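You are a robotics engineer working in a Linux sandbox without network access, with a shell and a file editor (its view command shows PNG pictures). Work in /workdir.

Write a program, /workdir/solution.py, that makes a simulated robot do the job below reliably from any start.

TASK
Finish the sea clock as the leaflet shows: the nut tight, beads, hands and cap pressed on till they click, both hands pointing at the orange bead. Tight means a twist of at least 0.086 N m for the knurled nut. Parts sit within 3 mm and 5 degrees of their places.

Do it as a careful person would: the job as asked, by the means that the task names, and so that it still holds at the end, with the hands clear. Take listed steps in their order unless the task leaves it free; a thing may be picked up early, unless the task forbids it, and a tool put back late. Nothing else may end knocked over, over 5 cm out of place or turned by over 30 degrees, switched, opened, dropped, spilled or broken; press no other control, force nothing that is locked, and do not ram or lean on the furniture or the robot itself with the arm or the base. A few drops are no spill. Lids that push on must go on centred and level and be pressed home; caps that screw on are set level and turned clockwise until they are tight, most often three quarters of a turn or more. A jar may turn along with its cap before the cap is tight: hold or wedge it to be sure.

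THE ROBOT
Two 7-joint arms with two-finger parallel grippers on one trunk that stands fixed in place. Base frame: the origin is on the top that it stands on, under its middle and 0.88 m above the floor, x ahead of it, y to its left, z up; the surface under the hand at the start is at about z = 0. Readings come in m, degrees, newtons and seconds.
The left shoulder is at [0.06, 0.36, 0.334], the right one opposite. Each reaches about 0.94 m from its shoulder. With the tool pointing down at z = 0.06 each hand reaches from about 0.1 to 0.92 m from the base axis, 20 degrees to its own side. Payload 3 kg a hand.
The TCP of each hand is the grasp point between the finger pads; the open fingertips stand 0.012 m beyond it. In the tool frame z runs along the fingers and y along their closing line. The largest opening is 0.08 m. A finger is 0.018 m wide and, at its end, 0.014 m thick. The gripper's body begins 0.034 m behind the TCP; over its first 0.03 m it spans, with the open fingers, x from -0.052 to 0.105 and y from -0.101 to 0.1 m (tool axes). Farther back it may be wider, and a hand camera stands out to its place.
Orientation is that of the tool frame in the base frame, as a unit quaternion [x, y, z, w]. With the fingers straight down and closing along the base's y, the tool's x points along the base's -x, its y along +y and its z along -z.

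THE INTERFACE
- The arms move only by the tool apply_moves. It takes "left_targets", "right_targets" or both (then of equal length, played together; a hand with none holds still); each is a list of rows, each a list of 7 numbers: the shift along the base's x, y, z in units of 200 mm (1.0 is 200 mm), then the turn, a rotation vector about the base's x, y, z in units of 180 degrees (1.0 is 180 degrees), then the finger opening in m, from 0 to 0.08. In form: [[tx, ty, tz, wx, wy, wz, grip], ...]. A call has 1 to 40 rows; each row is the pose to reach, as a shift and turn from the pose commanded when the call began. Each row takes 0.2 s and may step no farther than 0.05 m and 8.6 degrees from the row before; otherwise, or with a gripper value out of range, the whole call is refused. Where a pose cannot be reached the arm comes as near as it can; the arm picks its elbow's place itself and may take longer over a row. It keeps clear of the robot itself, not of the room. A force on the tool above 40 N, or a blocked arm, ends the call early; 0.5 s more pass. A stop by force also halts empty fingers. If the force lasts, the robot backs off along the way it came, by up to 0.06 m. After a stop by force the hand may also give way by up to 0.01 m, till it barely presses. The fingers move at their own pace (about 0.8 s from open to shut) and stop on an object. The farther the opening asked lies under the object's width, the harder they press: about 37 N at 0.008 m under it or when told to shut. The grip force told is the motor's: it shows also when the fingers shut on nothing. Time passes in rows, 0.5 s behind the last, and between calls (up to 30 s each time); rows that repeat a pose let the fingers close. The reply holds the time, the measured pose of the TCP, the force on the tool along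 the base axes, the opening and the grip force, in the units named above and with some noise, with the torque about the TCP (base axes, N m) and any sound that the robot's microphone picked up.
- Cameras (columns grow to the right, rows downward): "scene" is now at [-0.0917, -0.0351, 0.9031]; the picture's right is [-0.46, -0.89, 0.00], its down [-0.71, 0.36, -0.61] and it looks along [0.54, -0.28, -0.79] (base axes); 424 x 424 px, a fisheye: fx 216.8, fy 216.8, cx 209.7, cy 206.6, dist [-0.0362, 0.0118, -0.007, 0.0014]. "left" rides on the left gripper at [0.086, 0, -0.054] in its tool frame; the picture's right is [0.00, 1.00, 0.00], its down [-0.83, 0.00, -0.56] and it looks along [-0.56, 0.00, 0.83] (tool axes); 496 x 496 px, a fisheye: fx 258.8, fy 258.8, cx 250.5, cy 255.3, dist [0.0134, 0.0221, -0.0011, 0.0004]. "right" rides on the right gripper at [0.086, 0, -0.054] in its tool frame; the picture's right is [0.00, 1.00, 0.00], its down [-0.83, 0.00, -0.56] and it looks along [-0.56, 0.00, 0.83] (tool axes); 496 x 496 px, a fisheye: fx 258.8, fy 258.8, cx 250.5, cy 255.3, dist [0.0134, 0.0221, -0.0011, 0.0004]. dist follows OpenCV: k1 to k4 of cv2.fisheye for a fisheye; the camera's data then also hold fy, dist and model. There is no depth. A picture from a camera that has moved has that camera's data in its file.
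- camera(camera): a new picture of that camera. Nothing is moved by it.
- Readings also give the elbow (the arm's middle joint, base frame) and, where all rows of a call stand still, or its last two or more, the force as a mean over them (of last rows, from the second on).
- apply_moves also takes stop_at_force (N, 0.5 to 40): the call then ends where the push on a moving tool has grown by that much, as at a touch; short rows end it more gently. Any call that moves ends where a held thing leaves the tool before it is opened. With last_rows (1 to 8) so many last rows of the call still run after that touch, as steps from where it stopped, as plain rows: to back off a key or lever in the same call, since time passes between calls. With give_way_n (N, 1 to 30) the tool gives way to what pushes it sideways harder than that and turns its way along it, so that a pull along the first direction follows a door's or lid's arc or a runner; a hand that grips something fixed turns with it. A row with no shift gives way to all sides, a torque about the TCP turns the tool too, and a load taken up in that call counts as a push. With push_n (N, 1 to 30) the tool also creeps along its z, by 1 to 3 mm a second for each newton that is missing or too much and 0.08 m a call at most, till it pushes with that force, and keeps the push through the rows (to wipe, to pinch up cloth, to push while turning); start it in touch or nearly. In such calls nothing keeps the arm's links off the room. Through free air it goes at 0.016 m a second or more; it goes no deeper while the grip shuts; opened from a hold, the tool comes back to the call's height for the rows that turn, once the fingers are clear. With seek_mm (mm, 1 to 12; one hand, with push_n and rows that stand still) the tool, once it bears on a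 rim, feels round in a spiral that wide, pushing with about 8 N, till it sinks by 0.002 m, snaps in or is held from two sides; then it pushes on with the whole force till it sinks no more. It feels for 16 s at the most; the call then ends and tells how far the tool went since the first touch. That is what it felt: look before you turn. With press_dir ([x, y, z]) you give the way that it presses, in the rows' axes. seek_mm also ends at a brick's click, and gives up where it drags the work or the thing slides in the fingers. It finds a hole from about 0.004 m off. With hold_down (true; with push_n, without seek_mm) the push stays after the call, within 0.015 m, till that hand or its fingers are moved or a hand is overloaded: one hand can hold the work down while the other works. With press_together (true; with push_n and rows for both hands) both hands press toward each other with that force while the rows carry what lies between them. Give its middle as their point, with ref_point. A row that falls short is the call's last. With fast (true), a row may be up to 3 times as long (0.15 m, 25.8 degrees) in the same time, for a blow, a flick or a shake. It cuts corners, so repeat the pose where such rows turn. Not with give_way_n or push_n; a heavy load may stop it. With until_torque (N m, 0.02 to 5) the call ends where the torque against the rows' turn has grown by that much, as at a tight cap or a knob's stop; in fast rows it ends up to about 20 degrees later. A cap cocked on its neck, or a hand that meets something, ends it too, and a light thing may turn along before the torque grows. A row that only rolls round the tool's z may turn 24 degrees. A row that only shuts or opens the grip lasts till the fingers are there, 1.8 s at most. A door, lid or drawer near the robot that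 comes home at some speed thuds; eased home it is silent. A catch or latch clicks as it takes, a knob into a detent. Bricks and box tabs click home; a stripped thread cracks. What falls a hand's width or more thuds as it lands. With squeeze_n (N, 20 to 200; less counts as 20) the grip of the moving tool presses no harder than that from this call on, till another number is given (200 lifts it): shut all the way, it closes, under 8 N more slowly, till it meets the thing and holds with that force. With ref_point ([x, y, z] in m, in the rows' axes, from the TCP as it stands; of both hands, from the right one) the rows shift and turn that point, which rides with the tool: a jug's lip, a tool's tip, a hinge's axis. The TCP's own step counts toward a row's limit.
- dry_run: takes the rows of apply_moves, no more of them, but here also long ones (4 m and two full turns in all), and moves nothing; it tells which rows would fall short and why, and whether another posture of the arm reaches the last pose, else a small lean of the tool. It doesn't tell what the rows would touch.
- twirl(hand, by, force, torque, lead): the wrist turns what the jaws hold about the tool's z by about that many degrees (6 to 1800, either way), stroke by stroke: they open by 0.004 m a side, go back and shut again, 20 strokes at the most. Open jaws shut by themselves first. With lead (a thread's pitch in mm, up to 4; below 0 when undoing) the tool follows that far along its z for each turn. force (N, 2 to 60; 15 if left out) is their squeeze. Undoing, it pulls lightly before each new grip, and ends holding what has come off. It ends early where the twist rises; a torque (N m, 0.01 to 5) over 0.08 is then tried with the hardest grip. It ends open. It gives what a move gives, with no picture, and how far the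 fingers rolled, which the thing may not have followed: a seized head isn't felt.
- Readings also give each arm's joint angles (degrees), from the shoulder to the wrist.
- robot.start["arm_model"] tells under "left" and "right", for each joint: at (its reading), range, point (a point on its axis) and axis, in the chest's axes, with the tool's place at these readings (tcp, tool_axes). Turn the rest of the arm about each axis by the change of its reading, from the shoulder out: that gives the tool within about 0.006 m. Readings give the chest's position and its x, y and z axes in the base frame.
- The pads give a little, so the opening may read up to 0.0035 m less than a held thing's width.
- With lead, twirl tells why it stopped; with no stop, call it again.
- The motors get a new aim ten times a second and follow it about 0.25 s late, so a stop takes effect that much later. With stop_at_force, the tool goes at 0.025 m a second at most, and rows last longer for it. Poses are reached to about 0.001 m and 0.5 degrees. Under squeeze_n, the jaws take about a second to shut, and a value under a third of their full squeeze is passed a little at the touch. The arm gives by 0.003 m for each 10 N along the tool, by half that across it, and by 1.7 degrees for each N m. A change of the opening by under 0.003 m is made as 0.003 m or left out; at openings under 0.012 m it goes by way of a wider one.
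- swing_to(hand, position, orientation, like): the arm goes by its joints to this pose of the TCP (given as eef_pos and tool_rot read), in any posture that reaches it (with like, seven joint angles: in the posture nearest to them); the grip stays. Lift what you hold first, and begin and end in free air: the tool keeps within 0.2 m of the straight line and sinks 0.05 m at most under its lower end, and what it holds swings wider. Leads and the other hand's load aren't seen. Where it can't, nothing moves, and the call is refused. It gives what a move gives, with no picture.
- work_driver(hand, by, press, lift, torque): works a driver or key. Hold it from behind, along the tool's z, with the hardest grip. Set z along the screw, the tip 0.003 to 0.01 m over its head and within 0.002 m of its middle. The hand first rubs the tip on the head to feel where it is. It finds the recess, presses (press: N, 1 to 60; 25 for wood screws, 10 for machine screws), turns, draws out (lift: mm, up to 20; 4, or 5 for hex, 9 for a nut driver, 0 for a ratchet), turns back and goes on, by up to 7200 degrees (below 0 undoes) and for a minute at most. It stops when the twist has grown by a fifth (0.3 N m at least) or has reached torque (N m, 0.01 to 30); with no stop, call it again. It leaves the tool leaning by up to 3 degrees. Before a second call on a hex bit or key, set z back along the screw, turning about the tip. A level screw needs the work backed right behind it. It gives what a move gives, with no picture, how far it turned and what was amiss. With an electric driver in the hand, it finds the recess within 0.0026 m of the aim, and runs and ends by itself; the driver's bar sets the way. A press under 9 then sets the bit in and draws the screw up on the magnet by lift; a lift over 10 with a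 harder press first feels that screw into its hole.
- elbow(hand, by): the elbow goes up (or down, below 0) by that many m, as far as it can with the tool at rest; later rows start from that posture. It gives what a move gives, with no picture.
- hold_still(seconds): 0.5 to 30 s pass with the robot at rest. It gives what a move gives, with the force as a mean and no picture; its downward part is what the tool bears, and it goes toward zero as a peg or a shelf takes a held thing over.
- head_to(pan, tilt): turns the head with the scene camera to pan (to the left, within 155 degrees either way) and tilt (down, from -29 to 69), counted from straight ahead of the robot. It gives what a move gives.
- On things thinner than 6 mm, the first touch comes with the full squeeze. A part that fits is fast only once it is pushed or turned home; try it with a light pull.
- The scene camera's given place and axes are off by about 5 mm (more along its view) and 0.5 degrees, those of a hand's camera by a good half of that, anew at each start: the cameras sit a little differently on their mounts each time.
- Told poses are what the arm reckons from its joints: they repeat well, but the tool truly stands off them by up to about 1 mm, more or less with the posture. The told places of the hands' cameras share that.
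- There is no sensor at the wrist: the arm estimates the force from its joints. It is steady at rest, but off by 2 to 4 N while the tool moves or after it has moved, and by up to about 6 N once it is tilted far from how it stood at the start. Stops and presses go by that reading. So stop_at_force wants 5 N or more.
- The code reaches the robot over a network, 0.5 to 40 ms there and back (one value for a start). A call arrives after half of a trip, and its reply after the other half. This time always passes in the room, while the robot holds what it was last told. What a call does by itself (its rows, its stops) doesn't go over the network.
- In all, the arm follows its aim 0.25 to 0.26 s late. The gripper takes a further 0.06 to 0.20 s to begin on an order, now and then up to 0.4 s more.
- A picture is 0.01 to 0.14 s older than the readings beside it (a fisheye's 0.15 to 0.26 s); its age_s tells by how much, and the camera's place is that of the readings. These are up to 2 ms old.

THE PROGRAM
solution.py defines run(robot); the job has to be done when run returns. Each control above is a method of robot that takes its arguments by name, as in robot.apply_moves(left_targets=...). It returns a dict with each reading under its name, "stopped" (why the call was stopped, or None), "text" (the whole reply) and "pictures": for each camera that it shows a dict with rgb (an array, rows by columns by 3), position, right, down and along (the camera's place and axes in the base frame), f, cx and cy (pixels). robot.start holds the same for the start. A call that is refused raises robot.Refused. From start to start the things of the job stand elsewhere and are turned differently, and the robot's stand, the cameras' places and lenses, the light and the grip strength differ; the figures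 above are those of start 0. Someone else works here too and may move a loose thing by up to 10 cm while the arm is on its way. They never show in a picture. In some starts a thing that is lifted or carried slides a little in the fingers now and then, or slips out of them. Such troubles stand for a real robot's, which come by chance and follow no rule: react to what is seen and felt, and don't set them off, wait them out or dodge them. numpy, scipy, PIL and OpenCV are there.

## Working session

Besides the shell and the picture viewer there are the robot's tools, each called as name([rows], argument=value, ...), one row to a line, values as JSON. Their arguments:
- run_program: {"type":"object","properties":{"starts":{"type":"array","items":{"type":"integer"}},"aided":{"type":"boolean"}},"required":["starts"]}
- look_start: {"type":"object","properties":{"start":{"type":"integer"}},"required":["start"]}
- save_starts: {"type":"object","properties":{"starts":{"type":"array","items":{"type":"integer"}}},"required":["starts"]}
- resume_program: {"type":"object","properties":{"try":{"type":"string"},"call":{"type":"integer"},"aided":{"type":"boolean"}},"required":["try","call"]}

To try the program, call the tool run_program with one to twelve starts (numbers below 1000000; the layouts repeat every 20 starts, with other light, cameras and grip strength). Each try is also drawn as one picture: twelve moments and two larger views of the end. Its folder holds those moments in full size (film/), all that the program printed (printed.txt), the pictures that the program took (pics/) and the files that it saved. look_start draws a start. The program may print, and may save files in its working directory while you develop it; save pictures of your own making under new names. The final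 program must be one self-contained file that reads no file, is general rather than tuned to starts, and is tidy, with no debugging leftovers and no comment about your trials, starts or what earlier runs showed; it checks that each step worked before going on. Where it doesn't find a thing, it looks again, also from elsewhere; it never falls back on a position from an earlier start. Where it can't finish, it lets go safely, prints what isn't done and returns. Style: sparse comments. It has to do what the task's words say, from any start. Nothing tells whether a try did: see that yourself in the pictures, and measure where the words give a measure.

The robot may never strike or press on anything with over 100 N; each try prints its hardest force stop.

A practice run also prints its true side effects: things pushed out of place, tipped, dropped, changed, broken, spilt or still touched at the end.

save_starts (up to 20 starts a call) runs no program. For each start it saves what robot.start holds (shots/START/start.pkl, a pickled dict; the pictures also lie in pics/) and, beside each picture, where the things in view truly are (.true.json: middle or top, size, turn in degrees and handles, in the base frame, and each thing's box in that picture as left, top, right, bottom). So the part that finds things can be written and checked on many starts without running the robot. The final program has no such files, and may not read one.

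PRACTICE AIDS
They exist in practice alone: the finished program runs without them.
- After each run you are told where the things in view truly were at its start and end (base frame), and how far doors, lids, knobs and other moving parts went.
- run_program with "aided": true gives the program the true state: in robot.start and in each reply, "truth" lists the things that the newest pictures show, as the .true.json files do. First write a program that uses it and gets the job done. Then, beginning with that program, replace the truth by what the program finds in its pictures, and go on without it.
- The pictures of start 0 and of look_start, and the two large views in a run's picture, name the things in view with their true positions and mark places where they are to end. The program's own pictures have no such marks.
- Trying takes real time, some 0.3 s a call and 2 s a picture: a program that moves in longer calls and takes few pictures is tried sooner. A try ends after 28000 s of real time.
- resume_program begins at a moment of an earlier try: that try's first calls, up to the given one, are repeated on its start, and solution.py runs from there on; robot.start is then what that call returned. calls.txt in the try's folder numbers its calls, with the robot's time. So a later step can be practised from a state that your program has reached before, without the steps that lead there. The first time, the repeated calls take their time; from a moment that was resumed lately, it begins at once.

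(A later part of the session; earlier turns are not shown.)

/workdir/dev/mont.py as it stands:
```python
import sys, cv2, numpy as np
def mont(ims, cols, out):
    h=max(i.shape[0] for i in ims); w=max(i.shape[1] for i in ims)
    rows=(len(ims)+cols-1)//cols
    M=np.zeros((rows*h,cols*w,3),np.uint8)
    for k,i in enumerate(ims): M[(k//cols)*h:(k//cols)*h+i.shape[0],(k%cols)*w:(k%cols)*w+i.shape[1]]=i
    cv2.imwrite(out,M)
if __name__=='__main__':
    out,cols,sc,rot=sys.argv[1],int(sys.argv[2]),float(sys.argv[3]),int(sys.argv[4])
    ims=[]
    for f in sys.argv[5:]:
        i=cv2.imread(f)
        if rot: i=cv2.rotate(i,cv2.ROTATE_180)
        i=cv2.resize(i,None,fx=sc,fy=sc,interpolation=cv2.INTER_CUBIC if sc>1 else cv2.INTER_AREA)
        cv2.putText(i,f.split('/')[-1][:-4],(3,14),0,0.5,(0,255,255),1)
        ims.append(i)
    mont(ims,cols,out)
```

run_program(starts=[0,1,4,6,10,11], aided=true)

```text
start 0: the program ran to its end; ended at 92 s after 66 calls; force stops 0; side effects: none; picture: runs/022_start0/film.png
truly, at the start (base frame, m): clock face middle [0.269, 0.004, 0.041], turned 94.0 degrees; washer middle [0.353, 0.125, 0.019], turned -90.0 degrees; knurled nut middle [0.297, 0.125, 0.014], turned -90.0 degrees; short hand middle [0.219, -0.153, 0.014], turned 10.0 degrees; long hand middle [0.278, -0.203, 0.014], turned -169.0 degrees; spindle cap middle [0.245, -0.267, 0.015], turned -25.0 degrees; orange hour bead middle [0.351, 0.289, 0.009], turned 3.0 degrees; white hour bead middle [0.361, 0.162, 0.015], turned 25.0 degrees; white hour bead middle [0.2, 0.234, 0.015], turned 41.0 degrees; white hour bead middle [0.213, 0.196, 0.015], turned 82.0 degrees; resin stirrer head middle [0.396, 0.45, 0.299], slid to 0.0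 (shut 0.0, open 0.11); resin stirrer paddle middle [0.348, 0.45, 0.184], turned to 0.0 degrees (shut 0.0, open 360.0); sea clock leaflet middle [0.515, -0.078, 0.133], turned -91.0 degrees; paint shaker rubber cup middle [0.453, 0.23, 0.082], slid to -0.0 (shut 0.0, open 0.004); ink bottle middle [0.567, -0.252, 0.578], turned -100.0 degrees; ink bottle middle [0.569, -0.303, 0.578], turned -58.0 degrees
truly, at the end (base frame, m): clock face middle [0.269, 0.004, 0.041], turned 94.0 degrees; washer middle [0.353, 0.125, 0.019], turned -90.0 degrees; knurled nut middle [0.297, 0.125, 0.014], turned -90.0 degrees; short hand middle [0.219, -0.153, 0.014], turned 10.0 degrees; long hand middle [0.278, -0.203, 0.014], turned -169.0 degrees; spindle cap middle [0.245, -0.267, 0.015], turned -25.0 degrees; orange hour bead middle [0.351, 0.289, 0.009], turned 3.0 degrees; white hour bead middle [0.361, 0.162, 0.015], turned 25.0 degrees; white hour bead middle [0.2, 0.234, 0.015], turned 41.0 degrees; white hour bead middle [0.213, 0.196, 0.015], turned 82.0 degrees; ultraviolet lamp tray middle [0.375, -0.42, 0.019], slid to 0.0 (shut 0.0, open 0.13); ultraviolet lamp middle [0.418, -0.42, 0.048], turned -90.0 degrees; sea clock leaflet middle [0.515, -0.078, 0.133], turned -91.0 degrees; clock making board middle [0.285, -0.01, 0.011], turned -90.0 degrees; ultraviolet lamp start button middle [0.368, -0.485, 0.1], slid to -0.0 (shut 0.0, open 0.003); ink bottle middle [0.565, -0.397, 0.578], turned -108.0 degrees
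truly, parts that move: resin stirrer head slides from 0 (shut) to 110 (open) mm: 0 at the start, 0 to 0 on the way, 0 at the end; resin stirrer paddle turns from 0 (shut) to 360 (open) degrees: 0 at the start, 0 to 0 on the way, 0 at the end; paint shaker rubber cup slides from 0 (shut) to 4 (open) mm: -0 at the start, -0 to -0 on the way, -0 at the end; ultraviolet lamp tray slides from 0 (shut) to 130 (open) mm: 0 at the start, 0 to 0 on the way, 0 at the end; ultraviolet lamp start button slides from 0 (shut) to 3 (open) mm: -0 at the start, -0 to -0 on the way, -0 at the end; resin stirrer power switch turns from 0 (shut) to 40 (open) degrees: -0 at the start, -0 to -0 on the way, -0 at the end; resin bench first stack first drawer slides from 0 (shut) to 380 (open) mm: 0 at the start, 0 to 0 on the way, 0 at the end
 1.4] Tz 0.09 w 79.9  
   #33 camera r 13 white hour bead top
   #34 swing r t47 [328.2, 205.4, 114.9] yaw -105.0 pitch -0.1 F [-1.2, 0.9, 1.5] Tz 0.1 w 79.9  
   #35 camera r 14 orange hour bead top
   #36 swing r t49 [308.2, 178.2, 115.1] yaw -150.0 pitch 0.2 F [-0.3, 1.3, 1.1] Tz 0.03 w 79.9  
   #37 camera r 15 orange hour bead side
   #38 swing r t52 [278.7, 182.4, 114.7] yaw -89.7 pitch 0.2 F [-0.2, 2.2, -2.1] Tz -0.09 w 79.9  
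   #39 camera r 16 orange hour bead side
   #40 swing r t56 [361.9, 12.2, 264.1] yaw -224.9 pitch -0.2 F [-2.4, 2.4, 1.5] Tz -0.07 w 79.9  
   #41 swing r t59 [342.4, -171.5, 330.0] yaw -0.2 pitch -0.2 F [-1.1, 0.1, 0.9] Tz 0.1 w 79.9  
   #42 swing r t61 [368.8, -264.6, 480.9] yaw -0.1 pitch -0.2 F [0.1, 2.2, 2.3] Tz -0.04 w 79.9  
   #43 swing r t62 [299.3, -359.7, 619.7] yaw -0.1 pitch -0.5 F [-0.3, 3.2, 1.1] Tz 0.04 w 79.9  
rest True
   #44 swing l t64 [299.9, 199.9, 449.3] yaw 0.1 pitch -0.0 F [0.7, -1.2, 0.0] Tz -0.04 w 79.9  
up True
   #45 swing l t66 [334.5, 70.4, 292.9] yaw 0.1 pitch -0.0 F [0.9, -1.7, -0.8] Tz 0.02 w 79.9  
   #46 swing l t67 [268.7, 3.7, 115.1] yaw 0.1 pitch -0.0 F [2.1, -1.2, -1.2] Tz -0.07 w 79.9  
   #47 camera l 17 calib
   #48 swing l t69 [283.6, -9.7, 130.5] yaw -44.9 pitch 30.0 F [-0.2, -2.6, -4.4] Tz -0.32 w 79.9  
   #49 camera l 18 calib
   #50 swing l t71 [269.0, 4.1, 115.0] yaw -79.9 pitch 0.0 F [1.9, -1.1, -1.2] Tz -0.13 w 79.9  
   #51 camera l 19 calib
   #52 swing l t73 [259.5, -13.1, 130.7] yaw -119.7 pitch 30.1 F [2.1, -1.6, 0.5] Tz 0.02 w 79.9  
   #53 camera l 20 calib
   #54 swing l t76 [268.6, 4.3, 115.6] yaw -159.4 pitch 0.2 F [1.2, -1.5, 0.0] Tz -0.06 w 79.9  
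   #55 camera l 21 calib
   #56 swing l t79 [268.6, 4.1, 114.8] yaw -239.7 pitch 0.2 F [1.8, -0.3, -2.0] Tz 0.01 w 79.9  
   #57 camera l 22 calib
MOUNT left [269.19   3.62  35.49] 183.94 [-2.14 -1.59  5.47] [ 0.23 -0.01  0.12] 48 0.24
   #58 swing l t86 [314.4, -69.9, 135.5] yaw 0.2 pitch 14.8 F [1.9, 1.0, -1.3] Tz 0.07 w 79.9  
   #59 camera l 23 row
   #60 swing l t87 [314.4, -169.9, 134.8] yaw 0.1 pitch 14.9 F [2.8, -2.1, -2.5] Tz -0.15 w 79.9  
   #61 camera l 24 row
   #62 swing l t89 [315.1, -260.6, 134.8] yaw 0.1 pitch 14.8 F [2.9, -0.8, -2.1] Tz -0.07 w 79.9  
   #63 camera l 25 row
   #64 swing l t90 [285.2, -209.8, 149.8] yaw 0.3 pitch -0.2 F [0.4, -0.5, -1.2] Tz 0.11 w 79.9  
   #65 swing l t92 [319.2, -224.3, 114.9] yaw 29.9 pitch 0.3 F [0.1, -0.9, -1.0] Tz 0.0 w 79.9  
   #66 camera l 26 spindle cap top

start 1: the program ran to its end; ended at 104 s after 76 calls; force stops 0; side effects: none; picture: runs/022_start1/film.png
truly, at the start (base frame, m): clock face middle [0.271, -0.011, 0.041], turned 28.0 degrees; washer middle [0.353, 0.125, 0.019], turned -90.0 degrees; knurled nut middle [0.297, 0.125, 0.014], turned -90.0 degrees; short hand middle [0.177, -0.164, 0.014], turned 103.0 degrees; long hand middle [0.33, -0.234, 0.014], turned -78.0 degrees; spindle cap middle [0.267, -0.292, 0.015], turned 45.0 degrees; orange hour bead middle [0.297, 0.306, 0.006], turned 15.0 degrees; white hour bead middle [0.372, 0.192, 0.015], turned 66.0 degrees; white hour bead middle [0.21, 0.228, 0.015], turned 102.0 degrees; white hour bead middle [0.204, 0.181, 0.015], turned -165.0 degrees; resin stirrer head middle [0.396, 0.45, 0.299], slid to 0.0 (shut 0.0, open 0.11); resin stirrer plug middle [0.673, 0.35, 0.24], turned -90.0 degrees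; sea clock leaflet middle [0.515, -0.077, 0.133], turned -88.0 degrees; resin stirrer paddle middle [0.348, 0.45, 0.184], turned to 0.0 degrees (shut 0.0, open 360.0); paint shaker plug middle [0.673, 0.15, 0.24], turned -90.0 degrees; paint shaker rubber cup middle [0.453, 0.23, 0.082], slid to -0.0 (shut 0.0, open 0.004)
truly, at the end (base frame, m): clock face middle [0.271, -0.011, 0.041], turned 28.0 degrees; washer middle [0.353, 0.125, 0.019], turned -90.0 degrees; short hand middle [0.177, -0.164, 0.014], turned 103.0 degrees; long hand middle [0.33, -0.234, 0.014], turned -78.0 degrees; spindle cap middle [0.267, -0.292, 0.015], turned 45.0 degrees; white hour bead middle [0.372, 0.192, 0.015], turned 66.0 degrees; white hour bead middle [0.21, 0.228, 0.015], turned 102.0 degrees; white hour bead middle [0.204, 0.181, 0.015], turned -165.0 degrees; clock making board middle [0.285, -0.01, 0.011], turned -90.0 degrees; sea clock leaflet middle [0.515, -0.077, 0.133], turned -88.0 degrees; ink bottle middle [0.565, -0.397, 0.578], turned -108.0 degrees; ink bottle middle [0.568, -0.35, 0.578], turned -110.0 degrees; ink bottle middle [0.569, -0.303, 0.578], turned -58.0 degrees; ink bottle middle [0.567, -0.445, 0.578], turned -112.0 degrees; ink bottle middle [0.567, -0.252, 0.578], turned -100.0 degrees; ink bottle middle [0.567, -0.493, 0.578], turned -91.0 degrees
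truly, parts that move: resin stirrer head slides from 0 (shut) to 110 (open) mm: 0 at the start, 0 to 0 on the way, 0 at the end; resin stirrer paddle turns from 0 (shut) to 360 (open) degrees: 0 at the start, 0 to 0 on the way, 0 at the end; paint shaker rubber cup slides from 0 (shut) to 4 (open) mm: -0 at the start, -0 to -0 on the way, -0 at the end; ultraviolet lamp tray slides from 0 (shut) to 130 (open) mm: 0 at the start, 0 to 0 on the way, 0 at the end; resin stirrer power switch turns from 0 (shut) to 40 (open) degrees: -0 at the start, -0 to -0 on the way, -0 at the end; ultraviolet lamp start button slides from 0 (shut) to 3 (open) mm: -0 at the start, -0 to -0 on the way, -0 at the end; resin bench first stack first drawer slides from 0 (shut) to 380 (open) mm: 0 at the start, 0 to 0 on the way, 0 at the end
 bead above
   #44 apply r t63 [297.1, 306.2, 62.0] yaw 35.3 pitch -0.0 F [-1.3, 2.4, 3.3] Tz -0.01 w 80.0  
   #45 camera r 18 orange hour bead near
   #46 apply r t65 [296.9, 305.8, 114.6] yaw 35.3 pitch -0.0 F [-0.9, 2.0, 1.7] Tz 0.0 w 80.0  
   #47 swing r t67 [284.3, 190.7, 330.3] yaw 35.3 pitch -0.1 F [-1.0, 1.8, 2.1] Tz -0.11 w 80.0  
   #48 swing r t68 [355.6, 2.4, 356.2] yaw 17.7 pitch -0.6 F [-0.7, 2.2, 2.3] Tz 0.05 w 80.0  
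   #49 swing r t70 [341.8, -171.0, 329.6] yaw -0.1 pitch 0.0 F [-1.0, 3.0, 1.4] Tz -0.15 w 80.0  
   #50 swing r t71 [368.3, -264.9, 481.8] yaw 0.0 pitch -0.1 F [-1.2, 1.1, 1.6] Tz -0.12 w 80.0  
   #51 swing r t72 [299.7, -359.7, 620.3] yaw 0.0 pitch -0.2 F [-0.5, 1.1, 1.0] Tz 0.0 w 80.0  
rest True
   #52 swing l t74 [300.4, 200.2, 449.7] yaw 0.0 pitch 0.0 F [0.0, 0.0, 0.0] Tz 0.06 w 80.0  
up True
   #53 swing l t75 [336.5, 64.4, 296.4] yaw -0.1 pitch 0.0 F [-1.5, 0.4, 0.7] Tz -0.02 w 80.0  
   #54 swing l t77 [270.3, -10.2, 115.2] yaw -0.5 pitch 0.1 F [0.0, 0.8, 0.7] Tz -0.02 w 80.0  
   #55 camera l 19 calib
   #56 swing l t79 [283.9, -24.6, 130.1] yaw -45.5 pitch 29.8 F [1.8, 0.4, -0.6] Tz 0.01 w 80.0  
   #57 camera l 20 calib
   #58 swing l t81 [269.8, -10.5, 115.2] yaw -80.5 pitch -0.2 F [-0.1, 0.3, -0.3] Tz 0.01 w 80.0  
   #59 camera l 21 calib
   #60 swing l t83 [260.1, -27.6, 130.4] yaw -120.7 pitch 29.9 F [0.1, 0.7, -0.4] Tz 0.13 w 80.0  
   #61 camera l 22 calib
   #62 swing l t86 [269.5, -10.3, 115.0] yaw -160.3 pitch -0.1 F [0.0, -1.1, -0.4] Tz -0.07 w 80.0  
   #63 camera l 23 calib
   #64 swing l t89 [270.0, -10.2, 114.5] yaw -240.3 pitch 0.1 F [-1.3, -0.7, 0.6] Tz -0.03 w 80.0  
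   #65 camera l 24 calib
MOUNT left [270.94 -10.59  35.1 ] 118.49 [ 0.16  1.83 -2.58] [0.14 0.01 0.1 ] 45 0.21
   #66 swing l t95 [313.9, -69.1, 134.9] yaw -0.2 pitch 14.8 F [0.0, -0.8, 0.3] Tz -0.04 w 80.0  
   #67 camera l 25 row
   #68 swing l t97 [314.0, -169.6, 134.5] yaw -0.2 pitch 14.9 F [0.0, 0.2, 0.0] Tz 0.04 w 80.0  
   #69 camera l 26 row
   #70 swing l t99 [314.6, -259.4, 134.8] yaw -0.2 pitch 14.9 F [-0.9, -0.3, -0.7] Tz 0.02 w 80.0  
   #71 camera l 27 row
   #72 swing l t100 [285.0, -209.5, 150.3] yaw -0.2 pitch 0.1 F [-0.1, -0.6, 0.3] Tz -0.1 w 80.0  
   #73 swing l t102 [327.5, -231.1, 114.8] yaw 45.2 pitch -0.2 F [-0.7, -1.1, -0.9] Tz 0.05 w 80.0  
   #74 camera l 28 spindle cap top
   #75 swing l t104 [256.5, -98.7, 115.6] yaw 45.1 pitch 0.1 F [-1.5, 0.2, -0.3] Tz -0.05 w 80.0  
   #76 camera l 29 short hand top

start 4: the program ran to its end; ended at 107 s after 83 calls; force stops 0; side effects: none; picture: runs/022_start4/film.png
truly, at the start (base frame, m): clock face middle [0.23, -0.007, 0.041], turned -21.0 degrees; washer middle [0.353, 0.125, 0.019], turned -90.0 degrees; knurled nut middle [0.276, 0.14, 0.014], turned -19.0 degrees; short hand middle [0.178, -0.172, 0.014], turned 49.0 degrees; long hand middle [0.228, -0.22, 0.014], turned 87.0 degrees; spindle cap middle [0.177, -0.304, 0.006], turned -74.0 degrees; orange hour bead middle [0.308, 0.289, 0.006], turned 107.0 degrees; white hour bead middle [0.333, 0.18, 0.015], turned 168.0 degrees; white hour bead middle [0.195, 0.275, 0.015], turned -167.0 degrees; white hour bead middle [0.202, 0.194, 0.015], turned 98.0 degrees; resin stirrer head middle [0.396, 0.45, 0.299], slid to 0.0 (shut 0.0, open 0.11); resin stirrer paddle middle [0.348, 0.45, 0.184], turned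 to 0.0 degrees (shut 0.0, open 360.0); resin stirrer plug middle [0.673, 0.35, 0.24], turned -90.0 degrees; paint shaker plug middle [0.673, 0.15, 0.24], turned -90.0 degrees; sea clock leaflet middle [0.53, -0.081, 0.133], turned -90.0 degrees; paint shaker rubber cup middle [0.453, 0.23, 0.082], slid to -0.0 (shut 0.0, open 0.004)
truly, at the end (base frame, m): clock face middle [0.23, -0.007, 0.041], turned -21.0 degrees; washer middle [0.353, 0.125, 0.019], turned -90.0 degrees; short hand middle [0.178, -0.172, 0.014], turned 49.0 degrees; long hand middle [0.228, -0.22, 0.014], turned 87.0 degrees; spindle cap middle [0.177, -0.304, 0.006], turned -74.0 degrees; white hour bead middle [0.333, 0.18, 0.015], turned 168.0 degrees; white hour bead middle [0.195, 0.275, 0.015], turned -167.0 degrees; white hour bead middle [0.202, 0.194, 0.015], turned 98.0 degrees; ultraviolet lamp tray middle [0.375, -0.42, 0.019], slid to 0.0 (shut 0.0, open 0.13); clock making board middle [0.285, -0.01, 0.011], turned -90.0 degrees; ultraviolet lamp middle [0.418, -0.42, 0.048], turned -90.0 degrees; ink bottle middle [0.565, -0.397, 0.578], turned -108.0 degrees; ink bottle middle [0.568, -0.35, 0.578], turned -110.0 degrees; ultraviolet lamp start button middle [0.368, -0.485, 0.1], slid to -0.0 (shut 0.0, open 0.003); ink bottle middle [0.569, -0.304, 0.578], turned -58.0 degrees; ink bottle middle [0.567, -0.445, 0.578], turned -112.0 degrees
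truly, parts that move: resin stirrer head slides from 0 (shut) to 110 (open) mm: 0 at the start, 0 to 0 on the way, 0 at the end; resin stirrer paddle turns from 0 (shut) to 360 (open) degrees: 0 at the start, 0 to 0 on the way, 0 at the end; paint shaker rubber cup slides from 0 (shut) to 4 (open) mm: -0 at the start, -0 to -0 on the way, -0 at the end; resin stirrer power switch turns from 0 (shut) to 40 (open) degrees: -0 at the start, -0 to -0 on the way, -0 at the end; resin bench first stack first drawer slides from 0 (shut) to 380 (open) mm: 0 at the start, 0 to 0 on the way, 0 at the end; ultraviolet lamp tray slides from 0 (shut) to 130 (open) mm: 0 at the start, 0 to 0 on the way, 0 at the end; ultraviolet lamp start button slides from 0 (shut) to 3 (open) mm: -0 at the start, -0 to -0 on the way, -0 at the end
 80.0  
   #50 swing r t69 [333.5, -159.2, 330.2] yaw -0.0 pitch -0.2 F [0.2, 0.7, 0.7] Tz 0.03 w 80.0  
   #51 swing r t71 [365.6, -257.1, 481.5] yaw 0.1 pitch -0.3 F [0.3, 0.3, -0.7] Tz -0.04 w 80.0  
   #52 swing r t72 [300.7, -360.1, 619.9] yaw 0.1 pitch -0.3 F [0.7, 1.2, -0.5] Tz -0.08 w 80.0  
rest True
   #53 swing l t74 [300.2, 200.3, 449.6] yaw 0.0 pitch 0.0 F [-0.1, 0.7, 1.2] Tz 0.09 w 80.0  
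up True
   #54 swing l t75 [317.3, 59.6, 290.9] yaw -2.5 pitch -0.1 F [1.7, 0.2, 1.2] Tz 0.2 w 80.0  
   #55 swing l t76 [230.4, -5.7, 114.8] yaw -4.8 pitch -0.1 F [0.1, 1.3, 1.2] Tz 0.04 w 80.0  
   #56 camera l 20 calib
   #57 swing l t79 [243.3, -21.3, 129.8] yaw -50.2 pitch 29.9 F [0.8, 0.6, 1.2] Tz -0.02 w 80.0  
   #58 camera l 21 calib
   #59 swing l t81 [229.9, -6.2, 115.1] yaw -85.1 pitch -0.2 F [1.3, -0.1, 0.1] Tz 0.01 w 80.0  
   #60 camera l 22 calib
   #61 swing l t83 [219.3, -23.0, 130.4] yaw -125.5 pitch 30.2 F [0.7, -0.2, 2.3] Tz -0.05 w 80.0  
   #62 camera l 23 calib
   #63 swing l t85 [230.4, -6.1, 115.1] yaw -165.1 pitch -0.1 F [1.0, 1.3, 1.8] Tz -0.01 w 80.0  
   #64 camera l 24 calib
   #65 swing l t88 [230.3, -6.5, 114.9] yaw -245.2 pitch 0.0 F [0.5, -0.3, 1.7] Tz 0.09 w 80.0  
   #66 camera l 25 calib
MOUNT left [230.7   -6.29  34.97] 39.61 [-1.16 -3.96  4.88] [-0.06  0.07 -0.06] 33 0.47
   #67 swing l t95 [303.3, -63.1, 134.7] yaw -0.0 pitch 14.9 F [-0.1, 0.7, 1.8] Tz -0.01 w 80.0  
   #68 camera l 26 row
   #69 swing l t97 [303.1, -163.6, 134.5] yaw -0.1 pitch 14.9 F [-0.1, 1.3, 0.8] Tz 0.16 w 80.0  
   #70 camera l 27 row
   #71 swing l t98 [302.6, -253.4, 135.1] yaw -0.1 pitch 14.9 F [0.5, 1.1, -0.1] Tz -0.02 w 80.0  
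   #72 camera l 28 row
   #73 swing l t100 [272.7, -203.9, 149.8] yaw -0.0 pitch -0.1 F [0.8, 0.6, 0.5] Tz 0.05 w 80.0  
   #74 swing_to l REFUSED it found no way there; nothing moved [ 0.263 -0.304  0.115]
   #75 swing_to l REFUSED it found no way there; nothing moved [ 0.26  -0.326  0.115]
   #76 swing l t101 [260.3, -282.0, 114.9] yaw 14.9 pitch -0.0 F [-0.2, 2.6, 2.0] Tz 0.06 w 80.0  
   #77 camera l 29 spindle cap top
   #78 swing l t103 [229.0, -227.1, 114.9] yaw 14.8 pitch 0.0 F [0.9, 0.3, 0.4] Tz 0.04 w 80.0  
   #79 camera l 30 spindle cap side
   #80 swing l t105 [299.6, -289.8, 114.9] yaw -30.1 pitch 0.1 F [-0.3, 1.7, 0.8] Tz 0.05 w 80.0  
   #81 camera l 31 spindle cap side
   #82 swing l t106 [266.3, -227.4, 115.3] yaw -30.0 pitch 0.0 F [0.5, -0.4, 0.7] Tz 0.07 w 80.0  
   #83 camera l 32 short hand top

start 6: the program ran to its end; ended at 87 s after 66 calls; force stops 0; side effects: none; picture: runs/022_start6/film.png
truly, at the start (base frame, m): clock face middle [0.217, -0.003, 0.041], turned -72.0 degrees; washer middle [0.353, 0.125, 0.019], turned -90.0 degrees; knurled nut middle [0.277, 0.143, 0.014], turned 123.0 degrees; short hand middle [0.323, -0.145, 0.014], turned -47.0 degrees; long hand middle [0.328, -0.195, 0.014], turned -90.0 degrees; spindle cap middle [0.173, -0.284, 0.006], turned -87.0 degrees; orange hour bead middle [0.353, 0.245, 0.015], turned -90.0 degrees; white hour bead middle [0.373, 0.167, 0.015], turned -109.0 degrees; white hour bead middle [0.227, 0.263, 0.015], turned -77.0 degrees; white hour bead middle [0.228, 0.167, 0.015], turned -33.0 degrees; resin stirrer head middle [0.396, 0.45, 0.299], slid to 0.0 (shut 0.0, open 0.11); sea clock leaflet middle [0.514, -0.067, 0.133], turned -89.0 degrees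; resin stirrer paddle middle [0.348, 0.45, 0.184], turned to 0.0 degrees (shut 0.0, open 360.0); paint shaker plug middle [0.673, 0.15, 0.24], turned -90.0 degrees; paint shaker rubber cup middle [0.453, 0.23, 0.082], slid to -0.0 (shut 0.0, open 0.004); resin stirrer plug middle [0.673, 0.35, 0.24], turned -90.0 degrees
truly, at the end (base frame, m): clock face middle [0.217, -0.003, 0.041], turned -72.0 degrees; washer middle [0.353, 0.125, 0.019], turned -90.0 degrees; knurled nut middle [0.277, 0.143, 0.014], turned 123.0 degrees; short hand middle [0.323, -0.145, 0.014], turned -47.0 degrees; long hand middle [0.328, -0.195, 0.014], turned -90.0 degrees; spindle cap middle [0.173, -0.284, 0.006], turned -87.0 degrees; orange hour bead middle [0.353, 0.245, 0.015], turned -90.0 degrees; white hour bead middle [0.373, 0.167, 0.015], turned -109.0 degrees; white hour bead middle [0.227, 0.263, 0.015], turned -77.0 degrees; white hour bead middle [0.228, 0.167, 0.015], turned -33.0 degrees; clock making board middle [0.285, -0.01, 0.011], turned -90.0 degrees; ink bottle middle [0.565, -0.397, 0.578], turned -108.0 degrees; ink bottle middle [0.568, -0.35, 0.578], turned -110.0 degrees; ink bottle middle [0.569, -0.303, 0.578], turned -58.0 degrees; ink bottle middle [0.567, -0.445, 0.578], turned -112.0 degrees; ink bottle middle [0.567, -0.252, 0.578], turned -100.0 degrees
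truly, parts that move: resin stirrer head slides from 0 (shut) to 110 (open) mm: 0 at the start, 0 to 0 on the way, 0 at the end; resin stirrer paddle turns from 0 (shut) to 360 (open) degrees: 0 at the start, 0 to 0 on the way, 0 at the end; paint shaker rubber cup slides from 0 (shut) to 4 (open) mm: -0 at the start, -0 to -0 on the way, -0 at the end; resin bench first stack first drawer slides from 0 (shut) to 380 (open) mm: 0 at the start, 0 to 0 on the way, 0 at the end; ultraviolet lamp tray slides from 0 (shut) to 130 (open) mm: 0 at the start, 0 to 0 on the way, 0 at the end; ultraviolet lamp start button slides from 0 (shut) to 3 (open) mm: -0 at the start, -0 to -0 on the way, -0 at the end; resin stirrer power switch turns from 0 (shut) to 40 (open) degrees: -0 at the start, -0 to -0 on the way, -0 at the end
0.3 pitch 0.2 F [-2.3, -0.9, 1.7] Tz -0.02 w 80.0  
   #33 camera r 13 white hour bead top
   #34 swing r t42 [250.4, 250.0, 114.9] yaw 75.0 pitch -0.1 F [0.9, -0.4, 1.1] Tz -0.1 w 80.0  
   #35 camera r 14 white hour bead top
   #36 swing r t44 [366.2, 45.8, 276.9] yaw 37.6 pitch -0.3 F [0.3, 0.3, 0.1] Tz -0.15 w 80.0  
   #37 swing r t46 [343.8, -172.8, 330.5] yaw -0.0 pitch 0.1 F [-0.1, 0.5, 0.4] Tz -0.07 w 80.0  
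   #38 swing r t47 [369.0, -266.4, 482.0] yaw 0.1 pitch -0.0 F [0.4, 1.3, 0.3] Tz -0.04 w 80.0  
   #39 swing r t48 [300.1, -359.6, 620.0] yaw 0.1 pitch -0.1 F [1.1, 0.5, 0.4] Tz -0.14 w 80.0  
rest True
   #40 swing l t50 [300.6, 200.0, 450.0] yaw -0.1 pitch 0.0 F [0.8, 1.7, 1.1] Tz 0.07 w 80.0  
up True
   #41 swing l t51 [311.6, 59.4, 288.9] yaw -3.3 pitch 0.1 F [1.3, 0.9, 0.8] Tz 0.11 w 80.0  
   #42 swing l t53 [216.9, -3.6, 115.1] yaw -6.5 pitch -0.0 F [1.4, 2.3, 0.0] Tz -0.02 w 80.0  
   #43 camera l 15 calib
   #44 swing l t55 [229.4, -19.2, 129.6] yaw -51.5 pitch 29.9 F [0.3, 2.3, -0.5] Tz 0.16 w 80.0  
   #45 camera l 16 calib
   #46 swing l t57 [216.8, -3.7, 115.0] yaw -86.6 pitch -0.1 F [1.2, 1.1, 0.2] Tz 0.02 w 80.0  
   #47 camera l 17 calib
   #48 swing l t59 [204.7, -19.9, 130.2] yaw -126.6 pitch 30.2 F [0.6, 1.6, 0.4] Tz 0.04 w 80.0  
   #49 camera l 18 calib
   #50 swing l t62 [217.5, -2.9, 115.0] yaw -166.6 pitch -0.2 F [0.1, 0.6, 0.6] Tz -0.04 w 80.0  
   #51 camera l 19 calib
   #52 swing l t64 [217.1, -3.4, 114.7] yaw -246.6 pitch -0.1 F [0.3, 1.1, 0.7] Tz -0.01 w 80.0  
   #53 camera l 20 calib
MOUNT left [217.34  -3.41  35.74] 18.68 [ 2.19  1.98 -0.83] [-0.01  0.29  0.14] 42 0.23
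   #54 swing l t71 [315.8, -70.5, 134.7] yaw 0.1 pitch 15.1 F [-0.4, 1.6, 0.6] Tz -0.01 w 80.0  
   #55 camera l 21 row
   #56 swing l t73 [316.1, -171.0, 135.5] yaw -0.0 pitch 15.1 F [1.1, 2.9, 0.3] Tz 0.09 w 80.0  
   #57 camera l 22 row
   #58 swing l t74 [316.6, -260.8, 135.1] yaw -0.0 pitch 15.1 F [1.3, 1.7, -0.8] Tz 0.09 w 80.0  
   #59 camera l 23 row
   #60 swing l t76 [258.8, -284.4, 115.8] yaw 0.0 pitch -0.1 F [0.3, 0.7, 0.5] Tz 0.02 w 80.0  
   #61 camera l 24 spindle cap top
   #62 swing l t77 [286.1, -210.7, 150.6] yaw 0.0 pitch 0.0 F [0.4, 0.9, -0.2] Tz 0.04 w 80.0  
   #63 swing l t84 [130.4, -163.5, 114.7] yaw 75.0 pitch 0.1 F [1.5, 0.6, -0.1] Tz 0.0 w 80.0  
   #64 camera l 25 spindle cap side
   #65 swing l t87 [160.0, -166.0, 114.9] yaw -224.7 pitch -0.0 F [0.3, 1.6, 1.1] Tz -0.08 w 80.0  
   #66 camera l 26 spindle cap side

start 10: the program ran to its end; ended at 51 s after 42 calls; force stops 0; side effects: none; picture: runs/022_start10/film.png
truly, at the start (base frame, m): clock face middle [0.257, 0.307, 0.041], turned 93.0 degrees; washer middle [0.353, 0.425, 0.019], turned -90.0 degrees; knurled nut middle [0.297, 0.425, 0.014], turned -90.0 degrees; short hand middle [0.202, 0.153, 0.014], turned -67.0 degrees; long hand middle [0.291, 0.103, 0.014], turned 151.0 degrees; spindle cap middle [0.222, 0.051, 0.015], turned 11.0 degrees; orange hour bead middle [0.368, 0.559, 0.015], turned 77.0 degrees; white hour bead middle [0.34, 0.508, 0.015], turned 34.0 degrees; white hour bead middle [0.171, 0.57, 0.007], turned 126.0 degrees; white hour bead middle [0.279, 0.512, 0.015], turned 64.0 degrees; resin stirrer head middle [0.397, 0.75, 0.299], slid to 0.0 (shut 0.0, open 0.11); sea clock leaflet middle [0.517, 0.227, 0.133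], turned -88.0 degrees; resin stirrer paddle middle [0.348, 0.75, 0.184], turned to 0.0 degrees (shut 0.0, open 360.0); ultraviolet lamp middle [0.418, -0.12, 0.048], turned -90.0 degrees; paint shaker rubber cup middle [0.453, 0.53, 0.082], slid to -0.0 (shut 0.0, open 0.004); resin stirrer plug middle [0.673, 0.65, 0.24], turned -90.0 degrees
truly, at the end (base frame, m): clock face middle [0.257, 0.307, 0.041], turned 93.0 degrees; washer middle [0.353, 0.425, 0.019], turned -90.0 degrees; knurled nut middle [0.297, 0.425, 0.014], turned -90.0 degrees; short hand middle [0.202, 0.153, 0.014], turned -67.0 degrees; long hand middle [0.291, 0.103, 0.014], turned 151.0 degrees; spindle cap middle [0.222, 0.051, 0.015], turned 11.0 degrees; orange hour bead middle [0.368, 0.559, 0.015], turned 77.0 degrees; white hour bead middle [0.34, 0.508, 0.015], turned 34.0 degrees; white hour bead middle [0.171, 0.57, 0.007], turned 126.0 degrees; white hour bead middle [0.279, 0.512, 0.015], turned 64.0 degrees; clock making board middle [0.285, 0.29, 0.011], turned -90.0 degrees; paint shaker rubber cup middle [0.453, 0.53, 0.082], slid to -0.0 (shut 0.0, open 0.004); paint shaker middle [0.453, 0.53, 0.035], turned -90.0 degrees; sea clock leaflet middle [0.517, 0.227, 0.133], turned -88.0 degrees; resin stirrer power switch middle [0.399, 0.698, 0.035], turned to -0.0 degrees (shut 0.0, open 40.0); ink bottle middle [0.566, -0.193, 0.578], turned -91.0 degrees
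truly, parts that move: resin stirrer head slides from 0 (shut) to 110 (open) mm: 0 at the start, 0 to 0 on the way, 0 at the end; resin stirrer paddle turns from 0 (shut) to 360 (open) degrees: 0 at the start, 0 to 0 on the way, 0 at the end; paint shaker rubber cup slides from 0 (shut) to 4 (open) mm: -0 at the start, -0 to -0 on the way, -0 at the end; ultraviolet lamp start button slides from 0 (shut) to 3 (open) mm: -0 at the start, -0 to -0 on the way, -0 at the end; ultraviolet lamp tray slides from 0 (shut) to 130 (open) mm: 0 at the start, 0 to 0 on the way, 0 at the end; resin stirrer power switch turns from 0 (shut) to 40 (open) degrees: -0 at the start, -0 to -0 on the way, -0 at the end
imeWarning: invalid value encountered in scalar divide
  ret = ret.dtype.type(ret / rcount)
MOUNT right [255.  302.9  35.3] 180.0 [0. 0. 0.] [0. 0. 0.] 0 nan
board [0.2825     0.20123333 0.        ] 5.551115123125783e-17 [{'name': 'clock making board', 'centre': [0.285, 0.29, 0.011], 'size': [0.58, 0.2, 0.021], 'yaw': -90.0, 'tilt': 0, 'foot_top_z': [0.0, 0.021]}]
   #13 swing r t14 [312.7, 41.1, 134.9] yaw 0.1 pitch 14.9 F [3.1, 0.6, 0.3] Tz 0.03 w 80.0  
   #14 camera r 1 row
   #15 swing r t15 [311.9, 141.3, 135.1] yaw 0.3 pitch 14.9 F [2.4, -0.9, -0.9] Tz 0.01 w 80.0  
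   #16 camera r 2 row
   #17 swing r t17 [312.4, 261.7, 134.7] yaw 0.3 pitch 14.9 F [2.2, -2.9, -1.7] Tz 0.02 w 80.0  
   #18 camera r 3 row
   #19 swing r t19 [312.6, 361.3, 134.7] yaw 0.2 pitch 15.1 F [3.5, 0.1, -1.5] Tz 0.07 w 80.0  
   #20 camera r 4 row
row skipped 0.25
   #21 swing r t22 [330.0, 215.1, 294.0] yaw 0.2 pitch 7.0 F [-0.4, 1.0, -0.7] Tz 0.07 w 80.0  
   #22 swing r t24 [282.5, 1.1, 329.7] yaw 0.2 pitch -0.1 F [2.5, 0.4, 1.6] Tz 0.09 w 80.0  
   #23 swing r t25 [380.9, -180.7, 488.4] yaw 0.3 pitch -0.1 F [1.1, 0.3, -0.8] Tz 0.1 w 80.0  
   #24 swing r t27 [299.6, -360.7, 619.9] yaw 0.3 pitch -0.1 F [2.2, 0.6, -1.2] Tz 0.13 w 80.0  
rest True
   #25 swing l t29 [299.9, 199.7, 450.3] yaw 0.0 pitch 0.0 F [0.1, -0.4, 0.8] Tz 0.03 w 80.0  
up True
   #26 swing l t30 [344.9, 207.7, 286.0] yaw -1.5 pitch 8.1 F [-0.9, 0.0, 1.1] Tz 0.07 w 80.0  
   #27 swing l t31 [312.8, 260.7, 135.2] yaw 0.0 pitch 14.8 F [-1.4, 0.0, 1.4] Tz 0.0 w 80.0  
   #28 camera l 5 row
   #29 swing l t33 [312.3, 360.9, 135.3] yaw -0.1 pitch 14.9 F [-1.8, -0.2, 0.7] Tz -0.08 w 80.0  
   #30 camera l 6 row
   #31 swing l t34 [312.8, 451.2, 135.1] yaw 0.0 pitch 15.1 F [-1.9, 0.3, 0.6] Tz -0.05 w 80.0  
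   #32 camera l 7 row
   #33 swing l t38 [330.7, 508.0, 114.6] yaw -255.0 pitch 0.1 F [-0.3, -0.4, 0.9] Tz 0.05 w 80.0  
   #34 camera l 8 washer top
   #35 swing l t42 [340.4, 413.8, 115.2] yaw -74.9 pitch 19.9 F [0.8, 0.5, 0.0] Tz 0.08 w 80.0  
   #36 camera l 9 white hour bead top
   #37 swing l t44 [353.9, 469.1, 115.5] yaw -29.8 pitch 0.0 F [-0.7, -1.7, 1.0] Tz -0.04 w 80.0  
   #38 camera l 10 white hour bead top
   #39 swing l t47 [336.6, 505.2, 115.5] yaw -120.1 pitch 20.1 F [0.1, 2.2, 0.2] Tz -0.14 w 80.0  
   #40 camera l 11 orange hour bead top
no view
   #41 swing l t51 [296.8, 430.3, 115.0] yaw -14.8 pitch 20.0 F [-1.0, -0.1, 0.4] Tz -0.12 w 80.0  
   #42 camera l 12 white hour bead side
no view

start 11: the program ran to its end; ended at 99 s after 77 calls; force stops 0; side effects: none; picture: runs/022_start11/film.png
truly, at the start (base frame, m): clock face middle [0.249, 0.002, 0.041], turned -83.0 degrees; washer middle [0.353, 0.125, 0.019], turned -90.0 degrees; knurled nut middle [0.297, 0.125, 0.014], turned -90.0 degrees; short hand middle [0.19, -0.143, 0.018], turned -108.0 degrees; long hand middle [0.319, -0.191, 0.014], turned 38.0 degrees; spindle cap middle [0.21, -0.226, 0.015], turned -72.0 degrees; orange hour bead middle [0.361, 0.293, 0.007], turned 164.0 degrees; white hour bead middle [0.347, 0.165, 0.015], turned 33.0 degrees; white hour bead middle [0.225, 0.222, 0.015], turned -169.0 degrees; white hour bead middle [0.259, 0.206, 0.015], turned 37.0 degrees; resin stirrer head middle [0.396, 0.45, 0.299], slid to 0.0 (shut 0.0, open 0.11); resin stirrer plug middle [0.673, 0.35, 0.24], turned -90.0 degrees; resin stirrer paddle middle [0.348, 0.45, 0.184], turned to 0.0 degrees (shut 0.0, open 360.0); paint shaker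 rubber cup middle [0.453, 0.23, 0.082], slid to -0.0 (shut 0.0, open 0.004); paint shaker plug middle [0.673, 0.15, 0.24], turned -90.0 degrees; sea clock leaflet middle [0.505, -0.081, 0.133], turned -90.0 degrees
truly, at the end (base frame, m): clock face middle [0.249, 0.002, 0.041], turned -83.0 degrees; washer middle [0.353, 0.125, 0.019], turned -90.0 degrees; knurled nut middle [0.297, 0.125, 0.014], turned -90.0 degrees; short hand middle [0.19, -0.143, 0.018], turned -108.0 degrees; long hand middle [0.319, -0.191, 0.014], turned 38.0 degrees; spindle cap middle [0.21, -0.226, 0.015], turned -72.0 degrees; orange hour bead middle [0.361, 0.293, 0.007], turned 164.0 degrees; white hour bead middle [0.347, 0.165, 0.015], turned 33.0 degrees; white hour bead middle [0.225, 0.222, 0.015], turned -169.0 degrees; white hour bead middle [0.259, 0.206, 0.015], turned 37.0 degrees; clock making board middle [0.285, -0.01, 0.011], turned -90.0 degrees; ink bottle middle [0.565, -0.397, 0.578], turned -108.0 degrees; ink bottle middle [0.568, -0.35, 0.578], turned -110.0 degrees; ink bottle middle [0.569, -0.304, 0.578], turned -58.0 degrees; ink bottle middle [0.567, -0.445, 0.578], turned -112.0 degrees; ink bottle middle [0.567, -0.252, 0.578], turned -100.0 degrees
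truly, parts that move: resin stirrer head slides from 0 (shut) to 110 (open) mm: 0 at the start, 0 to 0 on the way, 0 at the end; resin stirrer paddle turns from 0 (shut) to 360 (open) degrees: 0 at the start, 0 to 0 on the way, 0 at the end; paint shaker rubber cup slides from 0 (shut) to 4 (open) mm: -0 at the start, -0 to -0 on the way, -0 at the end; resin bench first stack first drawer slides from 0 (shut) to 380 (open) mm: 0 at the start, 0 to 0 on the way, 0 at the end; ultraviolet lamp tray slides from 0 (shut) to 130 (open) mm: 0 at the start, 0 to 0 on the way, 0 at the end; ultraviolet lamp start button slides from 0 (shut) to 3 (open) mm: -0 at the start, -0 to -0 on the way, -0 at the end; resin stirrer power switch turns from 0 (shut) to 40 (open) degrees: -0 at the start, -0 to -0 on the way, -0 at the end
9  
   #42 swing r t61 [368.9, -266.5, 481.7] yaw 0.0 pitch -0.2 F [0.7, 1.1, 0.0] Tz 0.01 w 79.9  
   #43 swing r t62 [300.0, -360.7, 619.9] yaw 0.0 pitch -0.3 F [2.2, 0.9, -0.9] Tz -0.02 w 79.9  
rest True
   #44 swing l t64 [300.2, 200.2, 449.8] yaw -0.1 pitch 0.0 F [0.8, 2.8, 1.4] Tz -0.13 w 79.9  
up True
   #45 swing l t65 [325.4, 66.0, 290.8] yaw -1.3 pitch 0.3 F [-1.6, 2.1, 1.0] Tz -0.05 w 79.9  
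   #46 swing l t67 [248.4, 1.1, 114.8] yaw -2.1 pitch 0.2 F [0.8, 0.9, 1.7] Tz -0.01 w 79.9  
   #47 camera l 17 calib
   #48 swing l t69 [261.7, -13.9, 130.0] yaw -47.4 pitch 29.8 F [-1.7, 3.2, -0.4] Tz -0.16 w 79.9  
   #49 camera l 18 calib
   #50 swing l t71 [248.7, 1.1, 114.8] yaw -82.5 pitch -0.2 F [2.0, 0.6, 0.6] Tz -0.16 w 79.9  
   #51 camera l 19 calib
   #52 swing l t73 [238.0, -15.8, 129.9] yaw -122.4 pitch 30.1 F [-1.7, 2.0, -1.7] Tz -0.25 w 79.9  
   #53 camera l 20 calib
   #54 swing l t75 [248.5, 1.4, 115.2] yaw -162.4 pitch -0.2 F [-1.0, 0.9, 0.0] Tz -0.11 w 79.9  
   #55 camera l 21 calib
   #56 swing l t78 [248.4, 1.2, 114.8] yaw -242.3 pitch -0.0 F [-1.3, 0.7, 1.1] Tz -0.13 w 79.9  
   #57 camera l 22 calib
MOUNT left [248.61   1.2   35.77] 6.89 [ 0.19 -0.95  0.24] [-0.2  -0.15 -0.02] 47 0.24
   #58 swing l t85 [314.8, -72.1, 135.0] yaw -0.1 pitch 15.1 F [-0.8, 0.4, -0.1] Tz -0.33 w 79.9  
   #59 camera l 23 row
   #60 swing l t86 [314.8, -172.4, 135.4] yaw -0.1 pitch 15.1 F [-0.3, 1.3, 0.5] Tz -0.04 w 79.9  
   #61 camera l 24 row
   #62 swing l t88 [314.3, -262.4, 134.2] yaw -0.1 pitch 15.2 F [-2.1, 2.7, 0.6] Tz -0.19 w 79.9  
   #63 camera l 25 row
   #64 swing l t90 [285.1, -211.5, 150.0] yaw 0.0 pitch -0.1 F [1.3, -0.7, 0.1] Tz -0.19 w 79.9  
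   #65 swing l t91 [296.1, -226.9, 115.2] yaw -0.1 pitch 0.0 F [-1.9, 4.1, 1.0] Tz -0.18 w 79.9  
   #66 camera l 26 spindle cap top
   #67 swing l t92 [258.3, -137.2, 114.8] yaw -0.1 pitch -0.1 F [0.5, 0.6, -0.8] Tz -0.12 w 79.9  
   #68 camera l 27 short hand top
   #69 swing l t94 [189.6, -105.2, 114.9] yaw -0.1 pitch -0.2 F [1.8, 0.5, -2.5] Tz -0.15 w 79.9  
   #70 camera l 28 short hand side
   #71 swing l t96 [290.1, -119.1, 114.6] yaw -30.1 pitch 0.4 F [-2.0, 1.9, -0.2] Tz -0.19 w 79.9  
   #72 camera l 29 short hand side
   #73 swing l t97 [172.3, -137.4, 115.0] yaw -75.5 pitch -0.0 F [-0.4, 1.9, -0.2] Tz -0.14 w 79.9  
   #74 camera l 30 short hand above
   #76 apply l t99 [172.0, -136.9, 62.0] yaw -75.3 pitch 0.1 F [0.0, 1.5, 1.7] Tz -0.19 w 79.9  
   #77 camera l 31 short hand near
```

```bash
cd /workdir; head -22 runs/022_start10/printed.txt | cut -c1-200; grep -h "MOUNT\|^board\|REFUSED\|dry\|skipped\|no view" runs/022*/printed.txt | cut -c1-170; python3 dev/mont.py /tmp/m.png 3 1 1 $(ls runs/022_start10/pics/*.png | sed -n '2,4p')
```

```text
   #1 apply l t1 [374.1, 561.2, 424.2] yaw 0.0 pitch 0.0 F [-1.1, 1.5, 1.5] Tz -0.25 w 80.0  
   #2 apply l t2 [299.7, 561.8, 464.3] yaw 0.0 pitch -0.2 F [0.5, 0.2, 1.0] Tz -0.09 w 80.0  
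   #3 apply r t4 [450.5, 62.2, 321.5] yaw 0.0 pitch 0.0 F [3.7, -0.8, -1.0] Tz 0.07 w 80.0  
   #4 apply r t6 [299.6, 62.9, 361.6] yaw -0.1 pitch -0.1 F [2.4, 0.1, -0.1] Tz -0.01 w 80.0  
   #5 swing l t7 [299.9, 359.7, 620.4] yaw -0.1 pitch -0.1 F [0.1, 1.3, -0.1] Tz 0.01 w 80.0  
   #6 swing r t8 [299.7, -0.1, 300.0] yaw 0.1 pitch 25.0 F [3.7, -0.5, 0.4] Tz 0.04 w 80.0  
   #7 camera r 0 survey
   #8 swing r t11 [282.0, 1.7, 149.9] yaw 0.1 pitch -0.0 F [3.0, -1.4, 1.3] Tz 0.08 w 80.0  
   #9 swing r t12 [289.2, 165.0, 147.6] yaw 6.6 pitch 2.0 F [2.6, -0.6, -0.3] Tz 0.0 w 80.0  
   #10 swing_to r REFUSED it found no way there; nothing moved [0.255 0.303 0.115]
calib pose skipped 13.594553268860636 0
calib pose skipped 58.594553268860636 30
calib pose skipped 93.59455326886064 0
calib pose skipped 133.59455326886064 30
   #11 swing_to r REFUSED it found no way there; nothing moved [0.255 0.303 0.115]
calib pose skipped 173.59455326886064 0
   #12 swing_to r REFUSED it found no way there; nothing moved [0.255 0.303 0.115]
calib pose skipped 253.59455326886064 0
numpy/_core/fromnumeric.py:3860: RuntimeWarning: Mean of empty slice.
  return _methods._mean(a, axis=axis, dtype=dtype,
numpy/_core/_methods.py:144: RuntimeWarning: invalid value encountered in scalar divide
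  ret = ret.dtype.type(ret / rcount)
MOUNT right [268.84   4.21  35.24] 183.82 [3.37 0.23 2.98] [-0.06  0.13 -0.15] 48 0.24
board [ 0.28483729 -0.00979373  0.        ] 5.551115123125783e-17 [{'name': 'clock making board', 'centre': [0.285, -0.01, 0.011], 'size': [0.58, 0.2, 0.021], 'yaw': -90.
MOUNT left [269.19   3.62  35.49] 183.94 [-2.14 -1.59  5.47] [ 0.23 -0.01  0.12] 48 0.24
MOUNT right [270.31 -10.19  35.56] 118.35 [ 1.08  1.53 -6.38] [ 0.17 -0.04 -0.05] 47 0.17
board [ 0.28430755 -0.00952211  0.        ] 5.551115123125783e-17 [{'name': 'clock making board', 'centre': [0.285, -0.01, 0.011], 'size': [0.58, 0.2, 0.021], 'yaw': -90.
MOUNT left [270.94 -10.59  35.1 ] 118.49 [ 0.16  1.83 -2.58] [0.14 0.01 0.1 ] 45 0.21
   #10 swing_to r REFUSED it found no way there; nothing moved [0.255 0.303 0.115]
calib pose skipped 13.594553268860636 0
calib pose skipped 58.594553268860636 30
calib pose skipped 93.59455326886064 0
calib pose skipped 133.59455326886064 30
   #11 swing_to r REFUSED it found no way there; nothing moved [0.255 0.303 0.115]
calib pose skipped 173.59455326886064 0
   #12 swing_to r REFUSED it found no way there; nothing moved [0.255 0.303 0.115]
calib pose skipped 253.59455326886064 0
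MOUNT right [255.  302.9  35.3] 180.0 [0. 0. 0.] [0. 0. 0.] 0 nan
board [0.2825     0.20123333 0.        ] 5.551115123125783e-17 [{'name': 'clock making board', 'centre': [0.285, 0.29, 0.011], 'size': [0.58, 0.2, 0.021], 'yaw': -90.0, '
row skipped 0.25
no view
no view
MOUNT right [248.42   1.48  35.56] 6.99 [ 3.09 -0.94  1.14] [-0.44 -0.08 -0.02] 42 0.22
board [ 0.28508795 -0.01185233  0.        ] 5.551115123125783e-17 [{'name': 'clock making board', 'centre': [0.285, -0.01, 0.011], 'size': [0.58, 0.2, 0.021], 'yaw': -90.
MOUNT left [248.61   1.2   35.77] 6.89 [ 0.19 -0.95  0.24] [-0.2  -0.15 -0.02] 47 0.24
MOUNT right [230.37  -6.23  41.59] 39.54 [-0.64 17.04 -6.27] [2.84 0.63 0.21] 36 1.78
board [ 0.27370398 -0.00356788  0.        ] -0.19999999999999996 [{'name': 'clock making board', 'centre': [0.285, -0.01, 0.011], 'size': [0.58, 0.2, 0.021], 'yaw': -90.0
MOUNT left [230.7   -6.29  34.97] 39.61 [-1.16 -3.96  4.88] [-0.06  0.07 -0.06] 33 0.47
   #74 swing_to l REFUSED it found no way there; nothing moved [ 0.263 -0.304  0.115]
   #75 swing_to l REFUSED it found no way there; nothing moved [ 0.26  -0.326  0.115]
MOUNT right [216.93  -3.21  35.48] 18.73 [-2.26 -3.36  0.03] [ 0.08  0.65 -0.1 ] 35 0.24
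board [ 0.28560062 -0.01054473  0.        ] 0.20000000000000007 [{'name': 'clock making board', 'centre': [0.285, -0.01, 0.011], 'size': [0.58, 0.2, 0.021], 'yaw': -90.0,
MOUNT left [217.34  -3.41  35.74] 18.68 [ 2.19  1.98 -0.83] [-0.01  0.29  0.14] 42 0.23
```

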